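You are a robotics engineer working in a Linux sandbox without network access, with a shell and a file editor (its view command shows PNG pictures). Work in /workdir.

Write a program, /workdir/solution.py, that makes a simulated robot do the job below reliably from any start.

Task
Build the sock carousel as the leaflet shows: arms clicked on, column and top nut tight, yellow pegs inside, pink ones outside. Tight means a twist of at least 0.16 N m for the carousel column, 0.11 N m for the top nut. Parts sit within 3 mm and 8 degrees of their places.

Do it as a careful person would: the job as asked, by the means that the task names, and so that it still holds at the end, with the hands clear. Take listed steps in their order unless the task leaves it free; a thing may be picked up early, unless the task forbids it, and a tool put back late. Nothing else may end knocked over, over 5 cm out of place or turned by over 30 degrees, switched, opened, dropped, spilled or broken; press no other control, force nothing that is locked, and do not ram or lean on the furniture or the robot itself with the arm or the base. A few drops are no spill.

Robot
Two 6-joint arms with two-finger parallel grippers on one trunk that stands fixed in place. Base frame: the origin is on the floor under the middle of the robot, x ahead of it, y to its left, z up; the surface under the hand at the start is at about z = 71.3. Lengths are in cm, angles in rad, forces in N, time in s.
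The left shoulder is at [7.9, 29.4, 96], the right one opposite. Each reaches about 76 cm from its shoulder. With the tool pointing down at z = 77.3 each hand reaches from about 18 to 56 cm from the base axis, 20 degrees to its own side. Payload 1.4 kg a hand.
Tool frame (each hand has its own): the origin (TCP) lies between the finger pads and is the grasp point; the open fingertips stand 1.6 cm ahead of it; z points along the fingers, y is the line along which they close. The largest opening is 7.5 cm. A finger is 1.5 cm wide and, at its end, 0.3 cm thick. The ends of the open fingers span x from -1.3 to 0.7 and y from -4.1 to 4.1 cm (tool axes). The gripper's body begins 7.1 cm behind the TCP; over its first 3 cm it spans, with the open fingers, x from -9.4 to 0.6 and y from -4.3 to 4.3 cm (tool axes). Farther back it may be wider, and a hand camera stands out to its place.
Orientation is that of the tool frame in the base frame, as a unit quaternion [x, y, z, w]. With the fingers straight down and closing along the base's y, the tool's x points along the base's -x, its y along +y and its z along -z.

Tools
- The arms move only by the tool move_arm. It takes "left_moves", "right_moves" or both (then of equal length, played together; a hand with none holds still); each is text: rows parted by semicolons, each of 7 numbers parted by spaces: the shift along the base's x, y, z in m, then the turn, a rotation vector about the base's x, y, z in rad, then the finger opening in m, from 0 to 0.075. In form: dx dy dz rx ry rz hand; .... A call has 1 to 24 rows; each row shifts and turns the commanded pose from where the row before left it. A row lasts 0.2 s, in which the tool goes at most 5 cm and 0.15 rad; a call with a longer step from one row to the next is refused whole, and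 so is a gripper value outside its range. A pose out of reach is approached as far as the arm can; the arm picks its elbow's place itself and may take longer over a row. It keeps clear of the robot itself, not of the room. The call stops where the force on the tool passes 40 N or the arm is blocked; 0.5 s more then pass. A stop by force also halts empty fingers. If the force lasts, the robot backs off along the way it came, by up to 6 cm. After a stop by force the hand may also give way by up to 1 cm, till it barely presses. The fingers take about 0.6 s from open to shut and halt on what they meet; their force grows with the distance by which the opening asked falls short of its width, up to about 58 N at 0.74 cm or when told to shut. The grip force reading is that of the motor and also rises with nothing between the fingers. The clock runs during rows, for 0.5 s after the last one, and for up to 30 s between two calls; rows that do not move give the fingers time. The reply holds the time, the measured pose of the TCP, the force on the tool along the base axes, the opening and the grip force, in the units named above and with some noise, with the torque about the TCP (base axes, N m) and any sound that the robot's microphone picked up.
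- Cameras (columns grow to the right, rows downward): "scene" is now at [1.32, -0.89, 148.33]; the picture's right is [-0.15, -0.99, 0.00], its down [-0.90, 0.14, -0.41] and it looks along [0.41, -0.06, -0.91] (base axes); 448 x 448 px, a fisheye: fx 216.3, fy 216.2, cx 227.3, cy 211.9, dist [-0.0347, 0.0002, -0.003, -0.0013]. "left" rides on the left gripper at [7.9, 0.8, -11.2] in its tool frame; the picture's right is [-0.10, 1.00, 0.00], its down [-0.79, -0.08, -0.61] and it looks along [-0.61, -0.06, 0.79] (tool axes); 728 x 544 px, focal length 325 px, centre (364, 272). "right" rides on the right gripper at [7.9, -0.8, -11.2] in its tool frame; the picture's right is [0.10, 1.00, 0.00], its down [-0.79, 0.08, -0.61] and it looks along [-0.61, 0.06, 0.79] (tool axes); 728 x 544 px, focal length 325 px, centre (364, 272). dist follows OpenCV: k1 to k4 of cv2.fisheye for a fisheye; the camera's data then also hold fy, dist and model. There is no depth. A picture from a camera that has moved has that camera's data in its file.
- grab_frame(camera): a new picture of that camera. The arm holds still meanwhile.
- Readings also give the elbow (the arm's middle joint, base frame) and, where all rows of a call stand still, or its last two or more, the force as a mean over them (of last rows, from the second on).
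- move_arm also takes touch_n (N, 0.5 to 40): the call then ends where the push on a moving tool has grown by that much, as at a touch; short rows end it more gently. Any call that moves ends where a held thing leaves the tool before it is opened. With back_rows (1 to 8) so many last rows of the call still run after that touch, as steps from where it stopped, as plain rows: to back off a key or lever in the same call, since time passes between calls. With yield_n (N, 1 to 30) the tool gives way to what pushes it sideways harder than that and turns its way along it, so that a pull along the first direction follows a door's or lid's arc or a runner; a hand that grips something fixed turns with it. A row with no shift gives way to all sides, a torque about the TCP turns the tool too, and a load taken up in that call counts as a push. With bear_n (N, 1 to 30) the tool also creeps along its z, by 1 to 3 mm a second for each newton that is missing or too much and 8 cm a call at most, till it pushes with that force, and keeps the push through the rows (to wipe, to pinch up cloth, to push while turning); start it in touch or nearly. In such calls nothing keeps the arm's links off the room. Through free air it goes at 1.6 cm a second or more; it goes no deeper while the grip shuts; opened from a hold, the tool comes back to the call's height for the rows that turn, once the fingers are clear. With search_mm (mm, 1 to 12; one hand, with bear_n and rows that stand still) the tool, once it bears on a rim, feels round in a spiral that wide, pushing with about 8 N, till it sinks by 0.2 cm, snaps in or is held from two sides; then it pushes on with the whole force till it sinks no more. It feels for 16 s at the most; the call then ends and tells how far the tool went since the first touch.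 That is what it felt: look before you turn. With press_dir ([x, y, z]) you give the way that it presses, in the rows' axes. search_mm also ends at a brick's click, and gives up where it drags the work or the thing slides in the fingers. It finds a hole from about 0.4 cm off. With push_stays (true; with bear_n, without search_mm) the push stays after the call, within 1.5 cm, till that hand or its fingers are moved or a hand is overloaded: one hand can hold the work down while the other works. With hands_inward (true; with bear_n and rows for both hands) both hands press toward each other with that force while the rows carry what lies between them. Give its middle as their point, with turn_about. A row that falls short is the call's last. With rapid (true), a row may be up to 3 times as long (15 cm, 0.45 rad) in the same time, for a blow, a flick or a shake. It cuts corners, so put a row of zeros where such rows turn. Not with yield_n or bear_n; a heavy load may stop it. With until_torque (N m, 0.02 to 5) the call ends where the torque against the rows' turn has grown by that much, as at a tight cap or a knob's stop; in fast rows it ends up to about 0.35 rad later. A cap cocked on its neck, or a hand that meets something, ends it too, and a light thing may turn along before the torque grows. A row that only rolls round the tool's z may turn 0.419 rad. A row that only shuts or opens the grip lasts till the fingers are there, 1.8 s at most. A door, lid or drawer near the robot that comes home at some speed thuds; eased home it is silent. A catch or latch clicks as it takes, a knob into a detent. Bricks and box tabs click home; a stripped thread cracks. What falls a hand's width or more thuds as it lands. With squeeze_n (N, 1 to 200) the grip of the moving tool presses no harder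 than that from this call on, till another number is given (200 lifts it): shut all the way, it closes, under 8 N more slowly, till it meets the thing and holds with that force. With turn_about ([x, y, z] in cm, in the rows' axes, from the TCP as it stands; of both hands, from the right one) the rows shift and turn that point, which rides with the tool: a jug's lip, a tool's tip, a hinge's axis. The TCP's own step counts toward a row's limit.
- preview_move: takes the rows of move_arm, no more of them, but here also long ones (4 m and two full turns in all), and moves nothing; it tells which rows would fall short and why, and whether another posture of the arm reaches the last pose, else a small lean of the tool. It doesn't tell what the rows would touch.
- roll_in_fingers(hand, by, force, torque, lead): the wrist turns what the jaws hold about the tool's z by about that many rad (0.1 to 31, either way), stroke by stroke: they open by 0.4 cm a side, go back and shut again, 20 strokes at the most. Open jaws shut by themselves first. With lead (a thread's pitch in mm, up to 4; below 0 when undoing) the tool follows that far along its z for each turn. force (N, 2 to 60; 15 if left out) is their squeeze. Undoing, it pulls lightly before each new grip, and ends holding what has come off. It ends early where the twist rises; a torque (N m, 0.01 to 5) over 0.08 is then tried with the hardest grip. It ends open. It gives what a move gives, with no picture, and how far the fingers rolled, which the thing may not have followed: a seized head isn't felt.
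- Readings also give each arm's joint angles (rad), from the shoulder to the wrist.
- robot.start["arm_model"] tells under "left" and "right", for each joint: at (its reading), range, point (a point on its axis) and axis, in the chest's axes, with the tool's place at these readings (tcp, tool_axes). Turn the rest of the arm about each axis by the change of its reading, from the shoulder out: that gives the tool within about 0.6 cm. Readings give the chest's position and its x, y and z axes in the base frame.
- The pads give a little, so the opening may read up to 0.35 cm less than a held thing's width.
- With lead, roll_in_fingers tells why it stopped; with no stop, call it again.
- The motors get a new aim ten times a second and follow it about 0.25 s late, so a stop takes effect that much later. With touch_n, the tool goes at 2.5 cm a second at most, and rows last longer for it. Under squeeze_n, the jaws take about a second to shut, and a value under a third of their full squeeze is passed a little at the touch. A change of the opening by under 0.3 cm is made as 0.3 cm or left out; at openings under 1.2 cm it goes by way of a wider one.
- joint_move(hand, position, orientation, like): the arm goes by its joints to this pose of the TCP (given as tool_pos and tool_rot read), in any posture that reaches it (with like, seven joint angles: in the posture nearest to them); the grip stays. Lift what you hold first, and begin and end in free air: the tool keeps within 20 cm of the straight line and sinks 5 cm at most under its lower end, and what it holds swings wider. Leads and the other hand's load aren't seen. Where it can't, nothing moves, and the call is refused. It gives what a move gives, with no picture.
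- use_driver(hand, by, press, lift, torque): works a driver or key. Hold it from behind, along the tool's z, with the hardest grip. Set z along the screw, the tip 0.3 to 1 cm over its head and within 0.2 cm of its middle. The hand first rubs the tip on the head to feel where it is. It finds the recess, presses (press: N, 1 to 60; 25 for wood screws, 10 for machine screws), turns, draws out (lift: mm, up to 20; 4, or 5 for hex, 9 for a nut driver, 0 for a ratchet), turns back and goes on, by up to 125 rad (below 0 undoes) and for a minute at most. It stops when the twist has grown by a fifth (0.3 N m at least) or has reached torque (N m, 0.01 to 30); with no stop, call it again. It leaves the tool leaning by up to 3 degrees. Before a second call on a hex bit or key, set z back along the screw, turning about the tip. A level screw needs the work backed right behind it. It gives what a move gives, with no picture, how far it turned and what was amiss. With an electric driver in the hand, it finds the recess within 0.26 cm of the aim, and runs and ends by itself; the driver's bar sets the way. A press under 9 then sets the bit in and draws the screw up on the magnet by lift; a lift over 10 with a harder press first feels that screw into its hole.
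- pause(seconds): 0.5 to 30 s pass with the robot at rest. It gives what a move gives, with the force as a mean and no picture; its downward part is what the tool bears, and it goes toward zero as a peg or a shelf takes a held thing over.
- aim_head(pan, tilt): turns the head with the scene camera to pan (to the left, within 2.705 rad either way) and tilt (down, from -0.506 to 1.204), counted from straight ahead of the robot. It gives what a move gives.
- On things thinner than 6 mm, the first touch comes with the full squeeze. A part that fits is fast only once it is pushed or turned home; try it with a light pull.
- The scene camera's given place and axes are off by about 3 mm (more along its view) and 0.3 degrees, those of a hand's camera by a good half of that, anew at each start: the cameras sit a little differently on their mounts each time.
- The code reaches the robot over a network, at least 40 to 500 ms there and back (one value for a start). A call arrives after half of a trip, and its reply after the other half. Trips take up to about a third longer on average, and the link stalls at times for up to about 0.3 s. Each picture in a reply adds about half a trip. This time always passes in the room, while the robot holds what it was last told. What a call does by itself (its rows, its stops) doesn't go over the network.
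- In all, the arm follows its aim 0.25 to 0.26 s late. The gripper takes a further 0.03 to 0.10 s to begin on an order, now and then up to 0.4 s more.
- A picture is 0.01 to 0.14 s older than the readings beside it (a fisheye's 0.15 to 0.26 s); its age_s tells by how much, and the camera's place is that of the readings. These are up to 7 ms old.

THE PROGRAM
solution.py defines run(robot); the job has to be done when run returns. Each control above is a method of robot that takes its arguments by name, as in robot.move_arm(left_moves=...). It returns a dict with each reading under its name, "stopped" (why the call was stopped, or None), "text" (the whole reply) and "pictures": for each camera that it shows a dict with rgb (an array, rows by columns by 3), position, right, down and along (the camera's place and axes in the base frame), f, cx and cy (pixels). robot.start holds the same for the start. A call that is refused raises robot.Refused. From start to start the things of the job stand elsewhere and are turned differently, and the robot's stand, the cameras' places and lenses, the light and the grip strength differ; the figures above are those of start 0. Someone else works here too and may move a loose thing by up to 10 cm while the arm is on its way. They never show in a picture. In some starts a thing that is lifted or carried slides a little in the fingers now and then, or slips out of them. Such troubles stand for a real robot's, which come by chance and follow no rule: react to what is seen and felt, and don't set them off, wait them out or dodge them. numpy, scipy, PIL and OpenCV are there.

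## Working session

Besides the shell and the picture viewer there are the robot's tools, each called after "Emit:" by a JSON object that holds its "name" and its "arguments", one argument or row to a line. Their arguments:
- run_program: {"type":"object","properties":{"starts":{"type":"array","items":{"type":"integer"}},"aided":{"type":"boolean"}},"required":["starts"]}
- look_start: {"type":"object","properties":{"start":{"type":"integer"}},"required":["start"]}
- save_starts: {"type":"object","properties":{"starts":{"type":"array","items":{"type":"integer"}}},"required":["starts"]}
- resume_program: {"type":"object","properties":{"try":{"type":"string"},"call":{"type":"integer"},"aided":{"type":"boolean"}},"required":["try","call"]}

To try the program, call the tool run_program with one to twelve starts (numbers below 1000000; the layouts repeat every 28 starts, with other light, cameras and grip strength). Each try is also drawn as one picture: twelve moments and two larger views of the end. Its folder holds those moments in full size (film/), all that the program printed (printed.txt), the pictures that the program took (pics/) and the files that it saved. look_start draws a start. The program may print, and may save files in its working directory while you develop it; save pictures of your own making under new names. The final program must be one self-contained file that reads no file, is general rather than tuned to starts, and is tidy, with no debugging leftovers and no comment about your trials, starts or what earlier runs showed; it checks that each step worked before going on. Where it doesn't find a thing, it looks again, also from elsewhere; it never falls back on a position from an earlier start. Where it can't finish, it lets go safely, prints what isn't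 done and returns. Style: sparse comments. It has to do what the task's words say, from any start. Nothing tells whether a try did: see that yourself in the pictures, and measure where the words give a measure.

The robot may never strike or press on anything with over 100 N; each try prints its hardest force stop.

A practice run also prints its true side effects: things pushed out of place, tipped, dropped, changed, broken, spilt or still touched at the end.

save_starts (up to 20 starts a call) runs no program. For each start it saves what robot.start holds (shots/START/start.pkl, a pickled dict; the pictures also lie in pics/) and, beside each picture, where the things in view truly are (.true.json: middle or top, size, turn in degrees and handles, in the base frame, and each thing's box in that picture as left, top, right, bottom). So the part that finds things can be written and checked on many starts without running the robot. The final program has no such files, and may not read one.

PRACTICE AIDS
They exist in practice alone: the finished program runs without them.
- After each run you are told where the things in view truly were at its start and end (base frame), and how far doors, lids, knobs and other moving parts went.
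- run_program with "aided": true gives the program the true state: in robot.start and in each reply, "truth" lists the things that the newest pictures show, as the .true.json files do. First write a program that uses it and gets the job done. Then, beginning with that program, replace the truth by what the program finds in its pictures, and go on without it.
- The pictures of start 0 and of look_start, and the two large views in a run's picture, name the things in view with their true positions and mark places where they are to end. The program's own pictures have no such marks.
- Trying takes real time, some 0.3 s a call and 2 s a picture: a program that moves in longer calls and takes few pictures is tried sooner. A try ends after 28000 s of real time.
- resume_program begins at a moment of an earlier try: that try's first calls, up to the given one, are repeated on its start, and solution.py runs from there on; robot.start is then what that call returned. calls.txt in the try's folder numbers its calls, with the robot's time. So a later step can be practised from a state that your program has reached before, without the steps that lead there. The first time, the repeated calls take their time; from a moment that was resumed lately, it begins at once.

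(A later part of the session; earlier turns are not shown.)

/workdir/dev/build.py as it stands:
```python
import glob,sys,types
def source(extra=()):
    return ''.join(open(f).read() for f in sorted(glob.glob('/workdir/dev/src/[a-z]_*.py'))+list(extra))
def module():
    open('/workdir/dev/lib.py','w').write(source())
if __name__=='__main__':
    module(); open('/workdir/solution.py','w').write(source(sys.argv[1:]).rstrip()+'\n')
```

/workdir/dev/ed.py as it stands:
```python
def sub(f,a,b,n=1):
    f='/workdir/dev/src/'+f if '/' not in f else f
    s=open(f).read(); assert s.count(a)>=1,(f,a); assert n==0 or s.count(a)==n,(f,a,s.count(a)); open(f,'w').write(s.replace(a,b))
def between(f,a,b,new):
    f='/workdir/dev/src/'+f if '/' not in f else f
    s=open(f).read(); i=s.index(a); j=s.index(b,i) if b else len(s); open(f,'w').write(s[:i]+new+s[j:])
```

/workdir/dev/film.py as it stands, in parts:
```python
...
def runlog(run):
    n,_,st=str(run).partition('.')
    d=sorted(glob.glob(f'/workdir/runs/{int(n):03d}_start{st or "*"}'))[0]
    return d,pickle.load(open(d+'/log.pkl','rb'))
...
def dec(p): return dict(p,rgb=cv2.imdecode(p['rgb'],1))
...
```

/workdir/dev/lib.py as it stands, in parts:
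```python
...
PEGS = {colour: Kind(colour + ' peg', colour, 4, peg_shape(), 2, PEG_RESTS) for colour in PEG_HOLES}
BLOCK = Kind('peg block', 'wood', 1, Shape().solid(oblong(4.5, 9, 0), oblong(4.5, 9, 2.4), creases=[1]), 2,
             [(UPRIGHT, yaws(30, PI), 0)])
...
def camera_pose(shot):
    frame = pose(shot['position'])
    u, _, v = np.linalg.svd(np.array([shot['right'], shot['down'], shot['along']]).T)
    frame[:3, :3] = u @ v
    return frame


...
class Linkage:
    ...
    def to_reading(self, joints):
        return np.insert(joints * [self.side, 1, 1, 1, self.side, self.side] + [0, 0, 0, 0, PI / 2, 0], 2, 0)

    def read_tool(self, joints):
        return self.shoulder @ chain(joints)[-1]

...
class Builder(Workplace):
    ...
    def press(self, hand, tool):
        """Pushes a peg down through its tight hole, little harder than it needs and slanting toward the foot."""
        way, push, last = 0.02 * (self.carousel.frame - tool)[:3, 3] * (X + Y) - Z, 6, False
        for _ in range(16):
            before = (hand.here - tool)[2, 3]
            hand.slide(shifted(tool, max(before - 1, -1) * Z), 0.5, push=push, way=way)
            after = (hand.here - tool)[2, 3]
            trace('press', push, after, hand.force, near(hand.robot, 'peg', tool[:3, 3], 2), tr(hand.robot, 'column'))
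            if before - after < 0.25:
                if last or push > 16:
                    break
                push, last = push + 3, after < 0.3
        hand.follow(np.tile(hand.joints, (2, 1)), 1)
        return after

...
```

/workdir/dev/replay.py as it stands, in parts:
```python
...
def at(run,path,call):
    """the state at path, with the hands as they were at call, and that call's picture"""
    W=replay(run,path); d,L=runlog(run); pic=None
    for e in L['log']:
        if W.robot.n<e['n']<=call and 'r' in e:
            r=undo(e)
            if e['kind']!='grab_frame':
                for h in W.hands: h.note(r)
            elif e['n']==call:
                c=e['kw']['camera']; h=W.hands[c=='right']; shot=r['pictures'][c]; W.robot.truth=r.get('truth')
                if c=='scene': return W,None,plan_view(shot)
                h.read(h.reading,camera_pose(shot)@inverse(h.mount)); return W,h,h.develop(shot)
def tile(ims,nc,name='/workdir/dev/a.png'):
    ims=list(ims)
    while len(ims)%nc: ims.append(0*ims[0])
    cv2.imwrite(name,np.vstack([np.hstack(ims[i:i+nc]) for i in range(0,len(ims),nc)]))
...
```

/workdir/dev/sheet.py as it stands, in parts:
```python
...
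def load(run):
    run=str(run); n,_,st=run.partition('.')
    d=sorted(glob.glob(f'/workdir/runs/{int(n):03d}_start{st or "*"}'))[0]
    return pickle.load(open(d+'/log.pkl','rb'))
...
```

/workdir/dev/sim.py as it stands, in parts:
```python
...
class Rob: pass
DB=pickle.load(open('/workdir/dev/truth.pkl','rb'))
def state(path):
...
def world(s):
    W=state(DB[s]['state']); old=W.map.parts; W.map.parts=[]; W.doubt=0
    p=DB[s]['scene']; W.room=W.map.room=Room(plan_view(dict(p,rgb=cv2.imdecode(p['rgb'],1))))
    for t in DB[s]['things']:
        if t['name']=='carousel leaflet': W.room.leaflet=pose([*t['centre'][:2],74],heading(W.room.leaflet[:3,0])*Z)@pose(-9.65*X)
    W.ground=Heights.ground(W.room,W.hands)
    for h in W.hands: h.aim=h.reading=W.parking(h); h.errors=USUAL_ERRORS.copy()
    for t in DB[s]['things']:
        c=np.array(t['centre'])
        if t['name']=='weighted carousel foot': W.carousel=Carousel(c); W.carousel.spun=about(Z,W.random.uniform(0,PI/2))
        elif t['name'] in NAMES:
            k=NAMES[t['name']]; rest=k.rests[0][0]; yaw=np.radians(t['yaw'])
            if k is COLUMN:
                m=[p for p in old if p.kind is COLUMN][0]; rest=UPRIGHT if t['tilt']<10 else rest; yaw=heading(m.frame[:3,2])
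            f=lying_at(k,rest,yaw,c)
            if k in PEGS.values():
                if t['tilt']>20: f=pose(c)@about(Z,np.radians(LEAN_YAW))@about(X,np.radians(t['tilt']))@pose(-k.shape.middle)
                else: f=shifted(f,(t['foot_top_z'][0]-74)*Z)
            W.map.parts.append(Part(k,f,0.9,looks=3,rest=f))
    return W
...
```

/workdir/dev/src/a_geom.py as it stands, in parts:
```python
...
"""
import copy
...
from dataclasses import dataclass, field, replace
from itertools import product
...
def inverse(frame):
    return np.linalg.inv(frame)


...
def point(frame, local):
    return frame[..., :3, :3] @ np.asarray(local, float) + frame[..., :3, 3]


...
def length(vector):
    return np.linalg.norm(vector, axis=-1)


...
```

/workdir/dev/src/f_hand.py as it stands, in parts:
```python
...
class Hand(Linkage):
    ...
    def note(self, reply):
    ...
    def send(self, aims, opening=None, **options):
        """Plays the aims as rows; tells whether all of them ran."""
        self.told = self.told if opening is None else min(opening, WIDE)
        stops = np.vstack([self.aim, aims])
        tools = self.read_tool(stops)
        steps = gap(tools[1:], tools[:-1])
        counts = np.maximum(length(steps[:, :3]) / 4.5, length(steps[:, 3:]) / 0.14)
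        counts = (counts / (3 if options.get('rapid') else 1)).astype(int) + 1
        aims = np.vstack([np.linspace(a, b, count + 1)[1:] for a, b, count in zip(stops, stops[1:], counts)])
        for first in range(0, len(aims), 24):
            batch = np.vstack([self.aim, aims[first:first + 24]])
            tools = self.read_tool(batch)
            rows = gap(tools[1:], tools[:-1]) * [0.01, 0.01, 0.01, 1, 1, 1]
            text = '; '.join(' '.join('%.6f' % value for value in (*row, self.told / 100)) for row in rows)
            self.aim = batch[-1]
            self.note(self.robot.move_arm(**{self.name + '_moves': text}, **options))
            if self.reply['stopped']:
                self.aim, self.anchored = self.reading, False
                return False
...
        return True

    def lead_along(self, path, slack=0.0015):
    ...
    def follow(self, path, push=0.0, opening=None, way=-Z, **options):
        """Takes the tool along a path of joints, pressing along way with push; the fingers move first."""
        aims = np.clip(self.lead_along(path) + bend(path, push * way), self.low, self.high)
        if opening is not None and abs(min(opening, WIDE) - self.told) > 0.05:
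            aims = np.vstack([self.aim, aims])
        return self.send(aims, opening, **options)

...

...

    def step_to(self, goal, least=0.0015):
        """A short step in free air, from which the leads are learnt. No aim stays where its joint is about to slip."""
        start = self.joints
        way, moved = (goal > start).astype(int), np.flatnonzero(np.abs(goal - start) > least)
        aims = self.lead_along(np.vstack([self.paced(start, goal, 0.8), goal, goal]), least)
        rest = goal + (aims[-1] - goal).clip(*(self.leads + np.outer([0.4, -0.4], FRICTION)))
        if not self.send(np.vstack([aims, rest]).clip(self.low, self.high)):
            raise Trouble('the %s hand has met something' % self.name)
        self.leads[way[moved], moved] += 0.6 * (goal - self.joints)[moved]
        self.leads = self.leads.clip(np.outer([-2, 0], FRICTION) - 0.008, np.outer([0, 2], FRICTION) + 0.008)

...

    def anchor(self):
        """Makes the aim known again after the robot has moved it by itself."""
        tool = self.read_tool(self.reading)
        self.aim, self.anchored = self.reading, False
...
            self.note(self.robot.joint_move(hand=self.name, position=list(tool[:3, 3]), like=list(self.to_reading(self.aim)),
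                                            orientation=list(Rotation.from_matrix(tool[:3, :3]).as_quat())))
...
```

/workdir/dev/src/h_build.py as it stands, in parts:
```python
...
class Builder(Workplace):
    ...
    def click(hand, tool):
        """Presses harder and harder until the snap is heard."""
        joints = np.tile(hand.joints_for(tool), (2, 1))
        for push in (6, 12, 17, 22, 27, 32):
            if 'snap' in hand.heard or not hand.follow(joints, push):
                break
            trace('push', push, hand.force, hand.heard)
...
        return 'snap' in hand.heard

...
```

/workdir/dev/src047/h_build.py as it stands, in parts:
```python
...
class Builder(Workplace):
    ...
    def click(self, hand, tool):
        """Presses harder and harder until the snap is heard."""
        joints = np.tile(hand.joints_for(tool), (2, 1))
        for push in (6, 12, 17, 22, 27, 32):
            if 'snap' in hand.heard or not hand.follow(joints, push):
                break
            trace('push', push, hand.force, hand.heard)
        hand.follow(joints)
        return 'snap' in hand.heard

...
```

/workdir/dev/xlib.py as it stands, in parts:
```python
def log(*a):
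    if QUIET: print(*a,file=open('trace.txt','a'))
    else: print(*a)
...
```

```bash
cd /workdir && cat > /tmp/e.py <<'E'
import sys; sys.path.insert(0,'/workdir/dev')
from ed import *
sub('a_geom.py','import copy\n','import copy\nfrom contextlib import suppress\n')
sub('f_hand.py',"""                self.aim, self.anchored = self.reading, False
                return False
        return True
""","""                self.aim, self.anchored = self.reading, False
                return False
            if 'out of reach' in self.reply['text']:
                self.anchor()
        return True
""")
between('f_hand.py','    def anchor(self):',None,'''    def anchor(self):
        """Makes the aim known again after the robot has moved it by itself."""
        tool = self.read_tool(self.reading)
        self.aim, self.anchored = self.reading, False
        with suppress(self.robot.Refused):
            self.note(self.robot.joint_move(hand=self.name, position=list(tool[:3, 3]), like=list(self.to_reading(self.aim)),
                                            orientation=list(Rotation.from_matrix(tool[:3, :3]).as_quat())))
            self.anchored = True
''')
sub('f_hand.py','''    def step_to(self, goal''','''    def relax(self):
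        """Takes the strain off the joints, so that nothing springs when the fingers open."""
        self.send(np.tile(self.joints + self.leads.mean(0), (2, 1)))

    def step_to(self, goal''')
sub('h_build.py','''        hand.follow(np.tile(hand.joints, (2, 1)), 1)
        return after''','''        hand.relax()
        return after''')
sub('h_build.py','''        hand.follow(joints)
        return 'snap\'''','''        hand.relax()
        return 'snap\'''')
E
python3 /tmp/e.py; ls runs/047_start5 | grep -v "^ov_" | head -30; grep -n "move .*peg.*None" runs/047_start*/printed.txt | cut -c1-200
```

```text
calls.txt
film
film.png
log.pkl
pics
printed.txt
solution.py
state_131.pkl
state_281.pkl
state_345.pkl
state_367.pkl
state_396.pkl
state_426.pkl
state_45.pkl
state_470.pkl
state_499.pkl
state_521.pkl
state_602.pkl
state_62.pkl
state_637.pkl
state_673.pkl
state_719.pkl
state_79.pkl
state_95.pkl
runs/047_start3/printed.txt:2:[47] move pink peg 2.91 right [0.] [0.] [1.38] None [ 23.05 -10.61  76.65]
runs/047_start3/printed.txt:7:[65] move yellow peg 2.65 right [0.] [0.] [1.38] None [ 30.71 -17.21  76.65]
runs/047_start3/printed.txt:12:[82] move yellow peg 3.00 right [0.17] [0.02] [1.38] None [48.81 -8.89 76.64]
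runs/047_start5/printed.txt:7:[62] move pink peg 2.81 right [0.] [0.] [1.38] None [ 24.61 -17.21  76.65]
```

```bash
cd /workdir && cat > /tmp/t1.py <<'E'
from replay import *
import glob,pickle
for f in sorted(glob.glob('/workdir/runs/04[79]*/log.pkl')):
    L=pickle.load(open(f,'rb')); L=L['log']; last={}
    for i,e in enumerate(L):
        if 'r' not in e or e['kind']!='move_arm': continue
        r=e['r']; h='left' if 'left_moves' in e['kw'] else 'right'; w=r[h+'_gripper_width']; p=np.array(r[h+'_tool_pos'])
        if 1<last.get(h,9)<2.1 and w>last[h]+0.8 and p[2]<81:
            out=[]
            for e2 in L[i-2:i+5]:
                T=[t for t in e2.get('r',{}).get('truth') or [] if 'sock peg' in t['name'] and length(np.array(t['centre'])[:2]-p[:2])<6]
                T.sort(key=lambda t:length(np.array(t['centre'])[:2]-p[:2]))
                out+=[(e2['n'],t['tilt'],t['foot_top_z'][0]) for t in T[:1]]
            if out and p[2]>77: print(f[14:24],e['n'],p,L[i-1]['r'].get(h+'_wrist_force'),out)
        last[h]=w
E
dev/py /tmp/t1.py
```

```text
047_start1 714 [ 44.16 -32.22  80.01] [1.1, 0.6, 6.1] [(712, 1, 74.8), (713, 1, 74.0), (714, 0, 74.0), (715, 0, 74.0), (716, 0, 74.0), (717, 0, 74.0), (718, 0, 74.0)]
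047_start1 729 [ 44.01 -32.18  79.95] [-0.3, 0.8, 3.7] [(727, 0, 74.8), (728, 1, 74.0), (729, 0, 74.0), (730, 0, 74.0), (731, 0, 74.0), (732, 0, 74.0), (733, 0, 74.0)]
047_start1 745 [ 43.91 -32.    80.05] [0.6, -0.2, 2.5] [(743, 0, 74.8), (744, 0, 74.1), (745, 0, 74.0), (746, 0, 74.0), (747, 0, 74.0), (748, 0, 74.0), (749, 0, 74.0)]
047_start2 848 [52.87  4.32 80.2 ] [-0.3, 0.0, 2.4] [(846, 1, 74.4), (847, 1, 74.0), (848, 1, 74.0), (849, 1, 74.0), (850, 0, 74.0), (851, 0, 74.0), (852, 0, 74.0)]
047_start2 1103 [ 56.34 -19.96  80.01] [0.1, 1.0, 1.0] [(1101, 0, 74.6), (1102, 1, 74.0), (1103, 1, 74.0), (1104, 0, 74.0), (1105, 0, 74.0), (1106, 0, 74.0), (1107, 0, 74.0)]
047_start3 62 [ 22.65 -67.51  80.05] [-0.5, 0.2, 2.5] [(60, 0, 74.8), (61, 0, 74.0), (62, 0, 74.0), (63, 0, 74.0), (64, 0, 74.0), (65, 0, 74.0), (66, 0, 74.0)]
047_start3 79 [ 42.27 -26.86  79.67] [-0.5, -0.2, 1.4] [(77, 1, 75.1), (78, 0, 74.0), (79, 0, 74.0), (80, 0, 74.0), (81, 0, 74.0), (82, 0, 74.0), (83, 0, 74.0)]
047_start3 95 [ 43.66 -33.56  80.29] [-0.3, -0.5, 2.1] [(93, 1, 74.8), (94, 1, 74.0), (95, 0, 74.0), (96, 0, 74.0), (97, 0, 74.0), (98, 0, 74.0), (99, 0, 74.0)]
047_start3 755 [ 39.27 -58.82  80.69] [0.0, 0.6, 1.5] [(753, 0, 74.8), (754, 0, 74.1), (755, 1, 74.0), (756, 1, 74.0), (757, 1, 74.0), (758, 1, 74.0), (759, 1, 74.0)]
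047_start3 778 [ 39.28 -58.44  80.53] [-0.9, 0.6, 2.7] [(776, 0, 74.7), (777, 0, 74.0), (778, 0, 74.0), (779, 0, 74.0), (780, 0, 74.0), (781, 0, 74.0), (782, 0, 74.0)]
047_start3 850 [ 25.07 -36.94  80.24] [-1.6, 0.3, 3.6] [(848, 0, 74.8), (849, 1, 74.0), (850, 1, 74.0), (851, 0, 74.0), (852, 0, 74.0), (853, 0, 74.0), (854, 0, 74.0)]
047_start5 76 [ 23.56 -31.51  79.65] [-0.9, 0.1, 4.8] [(74, 1, 74.7), (75, 0, 74.0), (76, 0, 74.0), (77, 0, 74.0), (78, 0, 74.0), (79, 0, 74.0), (80, 0, 74.0)]
047_start5 992 [ 50.45 -26.96  79.59] [-1.6, 0.3, 2.5] [(990, 1, 74.7), (991, 1, 74.0), (992, 0, 74.0), (993, 0, 74.0), (994, 0, 74.0), (995, 0, 74.0), (996, 0, 74.0)]
047_start5 1291 [ 50.86 -26.92  79.25] [-0.9, -0.9, 3.7] [(1289, 6, 74.7), (1290, 6, 73.9), (1291, 83, 73.5), (1292, 83, 73.5), (1293, 83, 73.5), (1294, 83, 73.5), (1295, 83, 73.5)]
049_start3 997 [ 36.6  -33.96  79.61] [-2.8, -0.9, 5.6] [(995, 2, 74.1), (996, 2, 74.0), (997, 1, 74.0), (998, 1, 74.0), (999, 0, 74.0), (1000, 0, 74.0), (1001, 0, 74.0)]
049_start3 1613 [ 43.7  -33.11  79.61] [-2.8, -0.6, 5.2] [(1611, 2, 74.1), (1612, 2, 74.0), (1613, 1, 74.0), (1614, 1, 74.0), (1615, 0, 74.0), (1616, 0, 74.0), (1617, 0, 74.0)]
049_start3 1980 [ 43.8  -32.85  80.25] [-3.9, -0.5, 4.2] [(1978, 2, 74.6), (1979, 2, 74.0), (1980, 83, 73.5), (1981, 83, 73.5), (1982, 83, 73.5), (1983, 83, 73.5)]
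```

```bash
cd /workdir && cat dev/src/c_vision.py
```

```text
# ---------------------------------------------------------------- pictures

def finger_shape(side):
    def level(back, front, thickness, z):
        return oblong((front - back) / 2, thickness / 2, z, (front + back) / 2, side * thickness / 2)
    return (Shape().solid(level(-2.2, 0.6, 0.6, 0), level(-0.7, 0.45, 0.3, 1.6))
            .solid(level(-4.0, 0.65, 1.3, -2), level(-2.2, 0.6, 0.6, 0))
            .solid(level(-6.3, 0.7, 2.6, -4), level(-4.0, 0.65, 1.3, -2))
            .solid(level(-10, 0.7, 2.6, -8), level(-10, 0.7, 2.6, -5.3), level(-6.3, 0.7, 2.6, -4)))


FINGERS = {side: finger_shape(side) for side in (-1, 1)}
PALM = Shape().solid(oblong(5.5, 5, -12, -4.8), oblong(5.5, 5, -5.7, -4.8))


def camera_pose(shot):
    frame = pose(shot['position'])
    u, _, v = np.linalg.svd(np.array([shot['right'], shot['down'], shot['along']]).T)
    frame[:3, :3] = u @ v
    return frame


def grow(mask, pixels):
    size = 2 * abs(int(pixels)) + 1
    kernel = cv2.getStructuringElement(cv2.MORPH_ELLIPSE, (size, size))
    return (cv2.dilate if pixels > 0 else cv2.erode)(mask.astype(np.uint8), kernel) > 0


TINTS = {'yellow': (0.75, 0.75, -1.5), 'pink': (1.5, -1.5, 0)}


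class Picture:
    """A pinhole picture with its colour masks. free tells where none of the covers is in the way."""

    def __init__(self, rgb, camera, focal, centre, grey):
        self.rgb, self.camera, self.focal, self.centre = rgb.astype(np.float32), camera, focal, np.array(centre)
        self.size = np.array(rgb.shape[1::-1])
        smooth = cv2.GaussianBlur(self.rgb, (0, 0), 0.8) * (grey.mean() / grey) + 3
        red, blue = np.log(smooth[..., 0] / smooth[..., 1]), np.log(smooth[..., 2] / smooth[..., 1])
        light = smooth.mean(2)
        table = (red < -0.1) & (red > -0.33) & (blue > 0.03)
        self.light = np.median(light[table]) if table.mean() > 0.02 else 2 * grey.mean()
        self.masks = {'table': table, 'teal': red < -0.42, 'pink': (red > 0.17) & (blue > 0.02),
                      'yellow': (blue < -0.3) & (blue + 2.2 * red < -0.2),
                      'wood': (red > 0.12) & (blue < -0.18) & (blue + 2.2 * red > -0.2),
                      'white': (np.abs(red) < 0.085) & (np.abs(blue) < 0.09) & (light > 0.8 * self.light)}
        self.free = np.ones(table.shape, bool)
        self.covers, self.view = [], None

    @property
    def eye(self):
        return self.camera[:3, 3]

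    def project(self, points):
        local = (points - self.eye) @ self.camera[:3, :3]
        return local[..., :2] / np.maximum(local[..., 2:], 0.5) * self.focal + self.centre

    def index(self, points):
        pixels = np.round(self.project(points)).astype(int).clip(0, self.size - 1)
        return pixels[..., 1], pixels[..., 0]

    def depth(self, points):
        return (points - self.eye) @ self.camera[:3, 2]

    def cast(self, pixel, height):
        ray = self.camera[:3, :3] @ np.r_[(pixel - self.centre) / self.focal, 1]
        return self.eye + ray * (height - self.eye[2]) / min(ray[2], -1e-3)

    def shows(self, points, skip=None):
        pixels = self.project(points)
        shown = ((pixels >= 4) & (pixels < self.size - 4)).all(-1) & (self.depth(points) > 2)
        doubtful = np.flatnonzero(shown)[~self.free[tuple(pixels[shown].astype(int).T[::-1])]]
        for shape, frame, margin in self.covers:
            if len(doubtful) and shape is not skip:
                back = inverse(frame)
                shown[doubtful] &= ~shape.hides(carry(back, points[doubtful]), point(back, self.eye), margin)
        return shown

    def draw(self, shape, frame, corner=(0, 0), size=None, scale=1.0, holes=False):
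        """The outline of a shape, filled, in a window of the picture."""
        mask = np.zeros(tuple(self.size if size is None else size)[::-1], np.uint8)

        def fill(points, value):
            pixels = (self.project(carry(frame, points)) - corner + 0.5) * scale - 0.5
            cv2.fillConvexPoly(mask, cv2.convexHull(np.int32(pixels.clip(-5000, 5000) * 16)), value, cv2.LINE_8, 4)
        for solid in shape.solids:
            fill(solid, 1)
        for rim, facing in shape.holes if holes else ():
            if (self.eye - point(frame, rim[0])) @ frame[:3, :3] @ facing > 0:
                fill(rim, 0)
        return mask > 0

    def window(self, shape, frame, margin):
        pixels = self.project(carry(frame, shape.corners)).clip(-300, self.size + 300)
        corner = np.floor(pixels.min(0) - margin).astype(int)
        return corner, np.ceil(pixels.max(0) + margin).astype(int) - corner

    def cover(self, shape, frame, margin):
        self.covers.append((shape, frame, margin))
        self.free &= ~grow(self.draw(shape, frame), 1.5 + abs(margin) * self.focal / 10)

    def covered(self, bodies, margin):
        twin = copy.copy(self)
        twin.free, twin.covers = self.free.copy(), list(self.covers)
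        for shape, frame in bodies:
            twin.cover(shape, frame, margin)
        return twin

    def tinted(self, colour):
        """For the pegs' colours, a twin that shows how much there is of it rather than light and shade."""
        twin = copy.copy(self)
        if colour in TINTS:
            twin.rgb = np.dstack([self.rgb @ np.float32(TINTS[colour])] * 3)
        return twin

    def cover_hand(self, tool, opening):
        self.cover(PALM, tool, 0.2)
        for side, finger in FINGERS.items():
            self.cover(finger, tool @ pose(side * opening / 2 * Y), 0.13)


def crop(image, corner, size):
    return cv2.warpAffine(image.astype(np.float32), np.float32([[1, 0, -corner[0]], [0, 1, -corner[1]]]),
                          (int(size[0]), int(size[1])), flags=cv2.INTER_NEAREST)


def find_edges(picture, pixels, normals, reach):
    """Distance along each normal to the nearest strong edge, and its strength."""
    steps = np.arange(-reach - 2, reach + 2.01, 0.5)
    along = np.c_[-normals[:, 1], normals[:, 0]]
    profile = 0
    for side in (-1, 0, 1):
        at = np.float32(pixels[:, None] + steps[:, None] * normals[:, None] + side * along[:, None])
        profile = profile + cv2.remap(picture.rgb, at[..., 0], at[..., 1], cv2.INTER_LINEAR) / 3
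    rise, steps = length(profile[:, 4:] - profile[:, :-4]) * 95 / picture.light, steps[2:-2]
    peak = np.zeros_like(rise)
    peak[:, 1:-1] = (rise[:, 1:-1] >= rise[:, :-2]) & (rise[:, 1:-1] > rise[:, 2:])
    best = (rise * peak * np.exp(-0.8 * (steps / reach) ** 2)).argmax(1).clip(1, len(steps) - 2)
    rows = np.arange(len(best))
    a, b, c = (rise[rows, best + k] for k in (-1, 0, 1))
    return steps[best] + (0.25 * (a - c) / np.minimum(a - 2 * b + c, -1e-6)).clip(-0.5, 0.5), b * peak[rows, best]


def edge_rows(picture, shape, frame, reach):
    """For each visible edge point: its miss in pixels, how a nudge of the shape moves it, strength and share."""
    eye = point(inverse(frame), picture.eye)
    points, directions, share = shape.edges(eye, 4 * length(eye - shape.middle) / picture.focal)
    points, directions = carry(frame, points), directions @ frame[:3, :3].T
    keep = picture.shows(points, shape)
    if keep.sum() < 6:
        return np.zeros(0), np.zeros((0, 6)), np.zeros(0), np.zeros(0)
    points, directions = points[keep], directions[keep]
    pixels = picture.project(points)
    along = unit(picture.project(points + 1e-3 * directions) - pixels)
    normals = np.c_[-along[:, 1], along[:, 0]]
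    miss, strength = find_edges(picture, pixels, normals, reach)
    slope = np.c_[normals * picture.focal, -(normals * (pixels - picture.centre)).sum(1)]
    slope = slope / picture.depth(points)[:, None] @ picture.camera[:3, :3].T
    return miss, np.c_[slope, np.cross(points - frame[:3, 3], slope)], strength, share[keep]


def stiffness(spread, axes=np.eye(3)):
    return both(axes) @ np.diag(1.0 / np.square(spread)) @ both(axes).T


@dataclass
class Fit:
    """frame with the information and pull of the edges about it, and the share of edges that were met."""
    frame: np.ndarray
    information: np.ndarray
    pull: np.ndarray
    met: float
    count: float


def fit(pictures, shape, start, prior, centre=None, reaches=(5, 4, 3, 2, 2)):
    """Moves a shape from start until its edges lie on those of the pictures; prior holds it to centre."""
    frame, centre = start, start if centre is None else centre
    for reach in reaches:
        miss, rows, strength, share = map(np.concatenate, zip(*(edge_rows(p, shape, frame, reach) for p in pictures)))
        step, rest = np.zeros(6), miss
        for _ in range(4):
            weight = share * np.minimum(strength / 25, 1) ** 2 / (1 + (3 * rest / reach) ** 2) ** 2
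            information, pull = rows.T @ (rows * weight[:, None]), rows.T @ (weight * miss)
            step = np.linalg.solve(information + prior, pull + prior @ gap(centre, frame))
            rest = miss - rows @ step
        frame = nudge(frame, step)
    met = (share * (np.abs(rest) < 0.9) * np.minimum(strength / 15, 1)).sum() / (share.sum() + 1)
    return Fit(frame, information, pull - information @ step, met, share.sum())


def agreement(picture, shape, frame, reach):
    """How well the shape's edges, as they stand, lie on edges of the picture."""
    miss, _, strength, share = edge_rows(picture, shape, frame, reach)
    return (share * np.tanh(strength / 15) * np.exp(-2 * (miss / reach) ** 2)).sum() / (share.sum() + 10)


def coverage(picture, kind, frame):
    """Shares of the outline that are in view and of the right colour, and of its border that is so too or is table."""
    if picture.depth(carry(frame, kind.shape.corners)).min() < 2:
        return 0, 0, 0, 0
    corner, size = picture.window(kind.shape, frame, 8)
    body = picture.draw(kind.shape, frame, corner, size)
    core = grow(picture.draw(kind.shape, frame, corner, size, holes=True), -1)
    border = grow(body, 5) & ~grow(body, 2)
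    free, colour, table = (crop(m, corner, size) > 0
                           for m in (picture.free, picture.masks[kind.colour], picture.masks['table']))

    def share(mask, region):
        return (mask & region).sum() / (region.sum() + 1e-3)
    return share(free, body), share(colour, core & free), share(colour, border & free), share(table, border & free)


def match_outline(picture, kind, frames, evidence, reach):
    """Slides each pose's outline over the evidence; gives the best score and shift in pixels for each."""
    middle = picture.project(point(frames[0], kind.shape.middle))
    extent = max(np.abs(picture.project(carry(frame, kind.shape.corners)) - middle).max() for frame in frames[::2])
    scale = min(1.0, 30 / extent)
    half, reach = int(extent * scale) + 5, int(reach * scale) + 2
    corner = middle + 0.5 - (half + reach) / scale
    warp = np.float32([[scale, 0, (0.5 - corner[0]) * scale - 0.5], [0, scale, (0.5 - corner[1]) * scale - 0.5]])
    patch = cv2.warpAffine(evidence, warp, (2 * (half + reach),) * 2)
    found = []
    for frame in frames:
        body = picture.draw(kind.shape, frame, corner + reach / scale, (2 * half, 2 * half), scale, holes=True)
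        border = grow(body, 3) & ~body
        template = np.float32(body / (body.sum() + 1) - border / (border.sum() + 1))
        _, score, _, best = cv2.minMaxLoc(cv2.matchTemplate(patch, template, cv2.TM_CCORR))
        found.append((score, (np.array(best) - reach) / scale))
    return found


def snap(picture, kind, frame, reach):
    """Slides a pose sideways by up to reach, until its outline covers the part's colour."""
    colour, table = (picture.masks[name] & picture.free for name in (kind.colour, 'table'))
    middle = point(frame, kind.shape.middle)
    if picture.depth(carry(frame, kind.shape.corners)).min() < 2:
        return frame
    (score, shift), = match_outline(picture, kind, [frame], np.float32(colour + 0.45 * ~(colour | table)),
                                    reach * picture.focal / picture.depth(middle))
    return shifted(frame, picture.cast(picture.project(middle) + shift, middle[2]) - middle) if score > 0.4 else frame


@dataclass
class Sighting:
    kind: Kind
    frame: np.ndarray
    fit: Fit
    score: float
    seen: float
    vote: float
    part: 'Part' = None


def lying_at(kind, rest, yaw, place):
    frame = kind.shape.on_table(about(Z, yaw) @ rest)
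    return shifted(frame, (place - point(frame, kind.shape.middle)) * (X + Y))


def guesses(picture, kind, evidence, pixel, reach, area):
    for rest, turns, handicap in kind.rests:
        height = point(kind.shape.on_table(rest), kind.shape.middle)[2]
        place = picture.cast(pixel, height)
        if not kind.shape.radius + 1 < picture.depth(place) < 150:
            continue
        first = lying_at(kind, rest, 0, place)
        if not 0.3 < area / (picture.draw(kind.shape, first).sum() + 1) < 6:
            continue
        frames = pose(place) @ about(Z, np.array(turns)) @ pose(-place) @ first
        found = match_outline(picture, kind, frames, evidence, reach)
        best = np.argmax([score for score, _ in found])
        if found[best][0] > 0.35:
            frame = lying_at(kind, rest, turns[best], picture.cast(pixel + found[best][1], height))
            yield frame, handicap
            if kind is COLUMN and len(turns) > 1:
                yield lying_at(kind, rest, turns[best] + PI, point(frame @ END_FOR_END, kind.shape.middle)), handicap


END_FOR_END = pose(COLLAR_TOP * Z, PI * X)
COLUMN_BODY = Shape().solid(ring(1.65, 0), ring(1.65, COLLAR_TOP))


def spindle_sign(picture, frame):
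    """Positive if the column's thin spindle is seen where this pose has it, negative if it is seen to be missing."""
    axis = carry(frame, np.outer(np.linspace(COLLAR_TOP + 0.15, SPINDLE_TOP - 0.2, 12), Z))
    lanes = axis + np.outer([0, -0.5, 0.5], unit(np.cross(frame[:3, 2], axis[0] - picture.eye)))[:, None]
    index, pixels, masks = picture.index(lanes), picture.project(lanes), picture.masks
    hidden = grow(picture.draw(COLUMN_BODY, frame), 1) | masks['pink'] | masks['yellow'] | masks['wood']
    shown = (picture.shows(lanes.reshape(-1, 3)).reshape(3, -1) & ~hidden[index]).all(0)
    along = unit(pixels[0, -1] - pixels[0, 0])
    miss, strength = find_edges(picture, pixels[1:].reshape(-1, 2), np.tile([-along[1], along[0]], (24, 1)), 2.5)
    edges = (np.tanh(strength / 20) * np.exp(-(miss / 2) ** 2)).reshape(2, -1).sum(0)
    return shown @ (edges - 0.7 - 0.5 * (masks['table'] | masks['teal'])[index][0]) / max(shown.sum(), 6)


def match_holes(picture, frame):
    """An arm's pose near frame, perhaps end for end, in which its bright top and dark holes match best."""
    grid = np.dstack(np.meshgrid(np.arange(-80, 81), np.arange(-24, 25), ARM_TOP * 10)) / 10
    face = np.abs(grid[12:-12, 28:-28, :2])
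    pattern = np.float32((face < [ARM_END, 0.85]).all(2)) * 0.6 + 0.4
    for rim, _ in ARM.shape.holes:
        pattern[(np.abs(grid[12:-12, 28:-28] - rim.mean(0)) <= np.ptp(rim, axis=0) / 2 + 0.01).all(2)] = 0
    options = []
    for trial in frame @ about(Z, np.linspace(-0.2, 0.2, 11)):
        spots = carry(trial, grid)
        at = np.float32(picture.project(spots))
        light = cv2.remap(picture.rgb, at[..., 0], at[..., 1], cv2.INTER_LINEAR).min(2)
        shown = picture.free[picture.index(spots)] & (light > 0)
        light = np.float32(np.where(shown, light, 0.8 * np.percentile(light * shown, 90)))
        for flip in (0, 1):
            scores = cv2.matchTemplate(light, pattern[:, ::1 - 2 * flip].copy(), cv2.TM_CCOEFF)
            _, score, _, best = cv2.minMaxLoc(scores)
            options.append((score, trial @ pose([best[0] / 10 - 2.8, best[1] / 10 - 1.2, 0], PI * flip * Z)))
    return max(options, key=lambda option: option[0])[1]


def judge(picture, kind, guess, handicap, slack):
    guess = match_holes(picture, guess) if kind is ARM else guess
    prior = stiffness([1, 1, 0.03 + slack, *[0.005 + slack / 12] * 2, 0.3])
    result = fit([picture], kind.shape, guess, prior)
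    seen, inside, outside, table = coverage(picture, kind, result.frame)
    score = (inside - outside + result.met) / 2 - handicap - max(0, 0.25 - table) * 2 - max(0, 0.7 - seen)
    score -= 0.03 * ((result.frame[2, 3] - guess[2, 3]) / (0.1 + slack)) ** 2
    vote = 0.0
    if kind is COLUMN and guess[2, 2] < 0.5:
        vote = spindle_sign(picture, result.frame) - spindle_sign(picture, result.frame @ END_FOR_END)
    middle = point(result.frame, kind.shape.middle)
    place = picture.cast(picture.project(middle), point(guess, kind.shape.middle)[2])
    frame = about(Z, gap(result.frame, guess)[5]) @ guess
    return Sighting(kind, shifted(frame, place - point(frame, kind.shape.middle)), result,
                    score + 0.1 * min(vote, 0), seen, vote)


def detect(picture, room, slack, kinds=KINDS):
    """The parts that rest on the table in a picture whose camera is known to within slack."""
    sightings = []
    for colour in dict.fromkeys(kind.colour for kind in kinds):
        mask = picture.masks[colour] & picture.free
        if colour == 'white':
            mask &= ~picture.draw(LEAFLET, room.leaflet)
        mask = grow(grow(grow(mask, 1), -2), 1)
        evidence = np.float32(mask) + 0.45 * (~picture.free | picture.masks['pink'] | picture.masks['yellow']) * ~mask
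        evidence = cv2.GaussianBlur(np.float32(evidence), (0, 0), 0.7)
        for _ in range(3):
            count, labels, boxes, centres = cv2.connectedComponentsWithStats(np.uint8(mask))
            for k in range(1, count):
                area, blob = boxes[k, 4], labels == k
                if area < 50 or not room.holds(picture.cast(centres[k], TABLE + 1), -1.5 - 2 * slack):
                    continue
                options = [judge(picture, kind, guess, handicap, slack) for kind in kinds if kind.colour == colour
                           for guess, handicap in guesses(picture, kind, evidence, centres[k],
                                                          boxes[k, 2:4].max() / 2, area)]
                best = max(options, key=lambda option: option.score, default=None)
                if best and best.score > 0.5 and room.holds(best.frame[:3, 3], -0.5 - 2 * slack):
                    sightings.append(best)
                    taken = grow(picture.draw(best.kind.shape, best.fit.frame), 3)
                    evidence[taken] = np.minimum(evidence[taken], 0.3)
                    blob &= taken
                mask &= ~blob
            mask = grow(grow(mask, -2), 2)
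    return sightings


# ---------------------------------------------------------------- the room

def plan_view(shot, scale=6):
    """The fisheye's picture as a pinhole would take it that looks straight down."""
    fisheye = camera_pose(shot)
    eye = fisheye[:3, 3]
    xs, ys = np.meshgrid(np.arange(125, -5, -1 / scale), np.arange(70, -100, -1 / scale), indexing='ij')
    local = (np.dstack([xs, ys, np.full_like(xs, TABLE)]) - eye) @ fisheye[:3, :3]
    off_axis = np.arctan2(length(local[..., :2]), local[..., 2])
    bent = off_axis * (1 + sum(k * off_axis ** (2 * i + 2) for i, k in enumerate(shot['dist'])))
    at = np.float32(unit(local[..., :2]) * bent[..., None] * [shot['f'], shot['fy']]
                    + [shot['cx'] - 0.5, shot['cy'] - 0.5])
    rgb = cv2.remap(shot['rgb'], at[..., 0], at[..., 1], cv2.INTER_CUBIC)
    camera = pose(eye)
    camera[:3, :3] = np.array([-Y, -X, -Z]).T
    colours = shot['rgb'].reshape(-1, 3).astype(float)
    grey = np.median(colours[colours.mean(1) > np.percentile(colours.mean(1), 70)], 0)
    return Picture(rgb, camera, scale * (eye[2] - TABLE), ((70 - eye[1]) * scale, (125 - eye[0]) * scale), grey)


LEAFLET_HALF, LEAFLET_DEPTH, LEAFLET_TOP = 21.0, 19.3, 26.5
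LEAFLET = Shape().solid(oblong(10, LEAFLET_HALF + 0.4, 0, 9.8), oblong(0.5, LEAFLET_HALF + 0.4, LEAFLET_TOP, LEAFLET_DEPTH))


class Room:
    """The table, with x toward the wall behind it, and the leaflet that leans on that wall, from its front edge."""

    def __init__(self, plan):
        blue = cv2.blur(np.float32(plan.masks['table'] | plan.masks['teal']), (9, 9)) > 0.5
        count, labels, boxes, _ = cv2.connectedComponentsWithStats(np.uint8(grow(grow(blue, -5), 5)))
        if count < 2:
            raise Trouble('the table is not in view')
        rows, columns = np.nonzero(labels[::2, ::2] == 1 + boxes[1:, 4].argmax())
        rays = np.c_[(2 * np.c_[columns, rows] - plan.centre) / plan.focal, np.ones(len(rows))]
        points = plan.eye + rays @ plan.camera[:3, :3].T * (plan.eye[2] - TABLE)
        middle, sides, turn = cv2.minAreaRect(np.float32(points[:, :2]))
        self.table = pose([*middle, TABLE], wrap(np.radians(turn) + PI / 2 * (sides[0] > sides[1]), PI) * Z)
        self.low, self.high = np.percentile(carry(inverse(self.table), points)[:, :2], [0.1, 99.9], 0)
        self.leaflet = self.find_leaflet(plan)

    def find_leaflet(self, plan):
        def border(inset):
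            rise = np.array([1, 0, LEAFLET_TOP / LEAFLET_DEPTH])
            corners = [inset * X + (LEAFLET_HALF - inset) * side * Y for side in (1, -1)]
            return np.vstack([np.linspace(*corners, 60)] + [np.linspace(at, at + 6 * rise, 15) for at in corners])
        paper = cv2.GaussianBlur(np.float32(plan.masks['white']) - plan.masks['table'], (0, 0), 2)
        best = self.table @ pose([self.high[0] - LEAFLET_DEPTH, 0, 0])
        for pace, across in ((1, 50), (0.2, 6)):
            steps = np.array(list(product(range(-4, 5), range(-across, across + 1), range(-4, 5)))) * pace
            frames = best @ pose(steps * (X + Y), np.outer(steps[:, 2], 0.03 * Z))
            inner, outer = (paper[plan.index(carry(frames, border(inset)))].mean(1) for inset in (0.7, -0.7))
            best = frames[np.argmax(inner - outer)]
        return best

    def holds(self, points, margin):
        """Whether these places lie on the open table, at least margin from its rim and from the leaflet."""
        top, sheet = ((points - frame[:3, 3]) @ frame[:3, :2] for frame in (self.table, self.leaflet))
        within = ((top > self.low + margin) & (top < self.high - margin)).all(-1)
        return within & ((sheet[..., 0] < -margin) | (np.abs(sheet[..., 1]) > LEAFLET_HALF + margin))


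class Trouble(Exception):
    pass


class NoWay(Trouble):
    pass
```

```bash
cd /workdir && cat > /tmp/t1.py <<'E'
from replay import *
import pickle
DB=pickle.load(open('/workdir/dev/truth.pkl','rb'))
for s in range(28):
    odd=[(t['name'],t['centre'],t['yaw'],t['tilt'],t['foot_top_z']) for t in DB[s]['things'] if t['name']!='carousel leaflet' and 'room' not in t['name'] and any(w in t['name'] for w in ('peg','hub','nut','arm','foot','column')) and (abs(t['foot_top_z'][0]-74)>0.15 and not 'column' in t['name'] or (t['tilt']>3 and not 'column' in t['name']))]
    if odd: print(s,odd,[(t['centre'],t['yaw']) for t in DB[s]['things'] if t['name']=='peg block'])
print({t['name'] for s in range(28) for t in DB[s]['things']})
print([ (s,len([t for t in DB[s]['things'] if 'sock peg' in t['name']])) for s in range(28)])
ims=[]
for s,run in ((7,'37.7'),(22,'39.22')):
    d,L=runlog(run)
    T=[t for t in DB[s]['things'] if 'sock peg' in t['name'] and (t['tilt']>3 or t['foot_top_z'][0]>74.15)][0]; c=np.array(T['centre'])
    out=[]
    for e in L['log']:
        if e['kind']=='grab_frame' and e['kw']['camera']!='scene':
            p=dec(e['r']['pictures'][e['kw']['camera']]); l=point(inverse(camera_pose(p)),c); u=l[:2]/l[2]*p['f']+[p['cx'],p['cy']]
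            if l[2]>5 and 90<u[0]<638 and 90<u[1]<330:
                u=u.astype(int); im=cv2.resize(p['rgb'][u[1]-90:u[1]+90,u[0]-90:u[0]+90,::-1],None,fx=2,fy=2,interpolation=cv2.INTER_CUBIC); cv2.putText(im,'%d/%d'%(s,e['n']),(5,25),0,0.8,(0,255,255),2); out.append((l[2],im))
    out.sort(key=lambda o:o[0]); ims+=[o[1] for o in out[:4]]
    while len(ims)%4: ims.append(0*ims[0])
tile(ims,4)
E
dev/py /tmp/t1.py
```

```text
7 [('yellow sock peg', [47.4, -14.7, 76.0], 51.0, 47, [73.7, 78.3])] [([54.4, -15.6, 75.2], -45.0)]
22 [('yellow sock peg', [55.8, -16.4, 77.2], 130.0, 0, [74.6, 79.9])] [([55.9, -13.0, 75.2], -47.0)]
{'winch bridge', 'crank arm', 'crank grip', 'yellow sock peg', 'sock', 'winch plate', 'guide roller', 'spacer sleeve', 'peg block', 'large gear', 'weighted carousel foot', 'brake disc', 'carousel arm', 'red key cap', 'top nut', 'carousel column', 'thumb nut', 'axle cap', 'carousel leaflet', 'carousel hub', 'pink sock peg', 'winch leaflet'}
[(0, 8), (1, 8), (2, 8), (3, 8), (4, 8), (5, 8), (6, 8), (7, 8), (8, 8), (9, 8), (10, 8), (11, 8), (12, 8), (13, 8), (14, 8), (15, 8), (16, 8), (17, 8), (18, 8), (19, 8), (20, 8), (21, 8), (22, 8), (23, 8), (24, 8), (25, 8), (26, 8), (27, 8)]
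```

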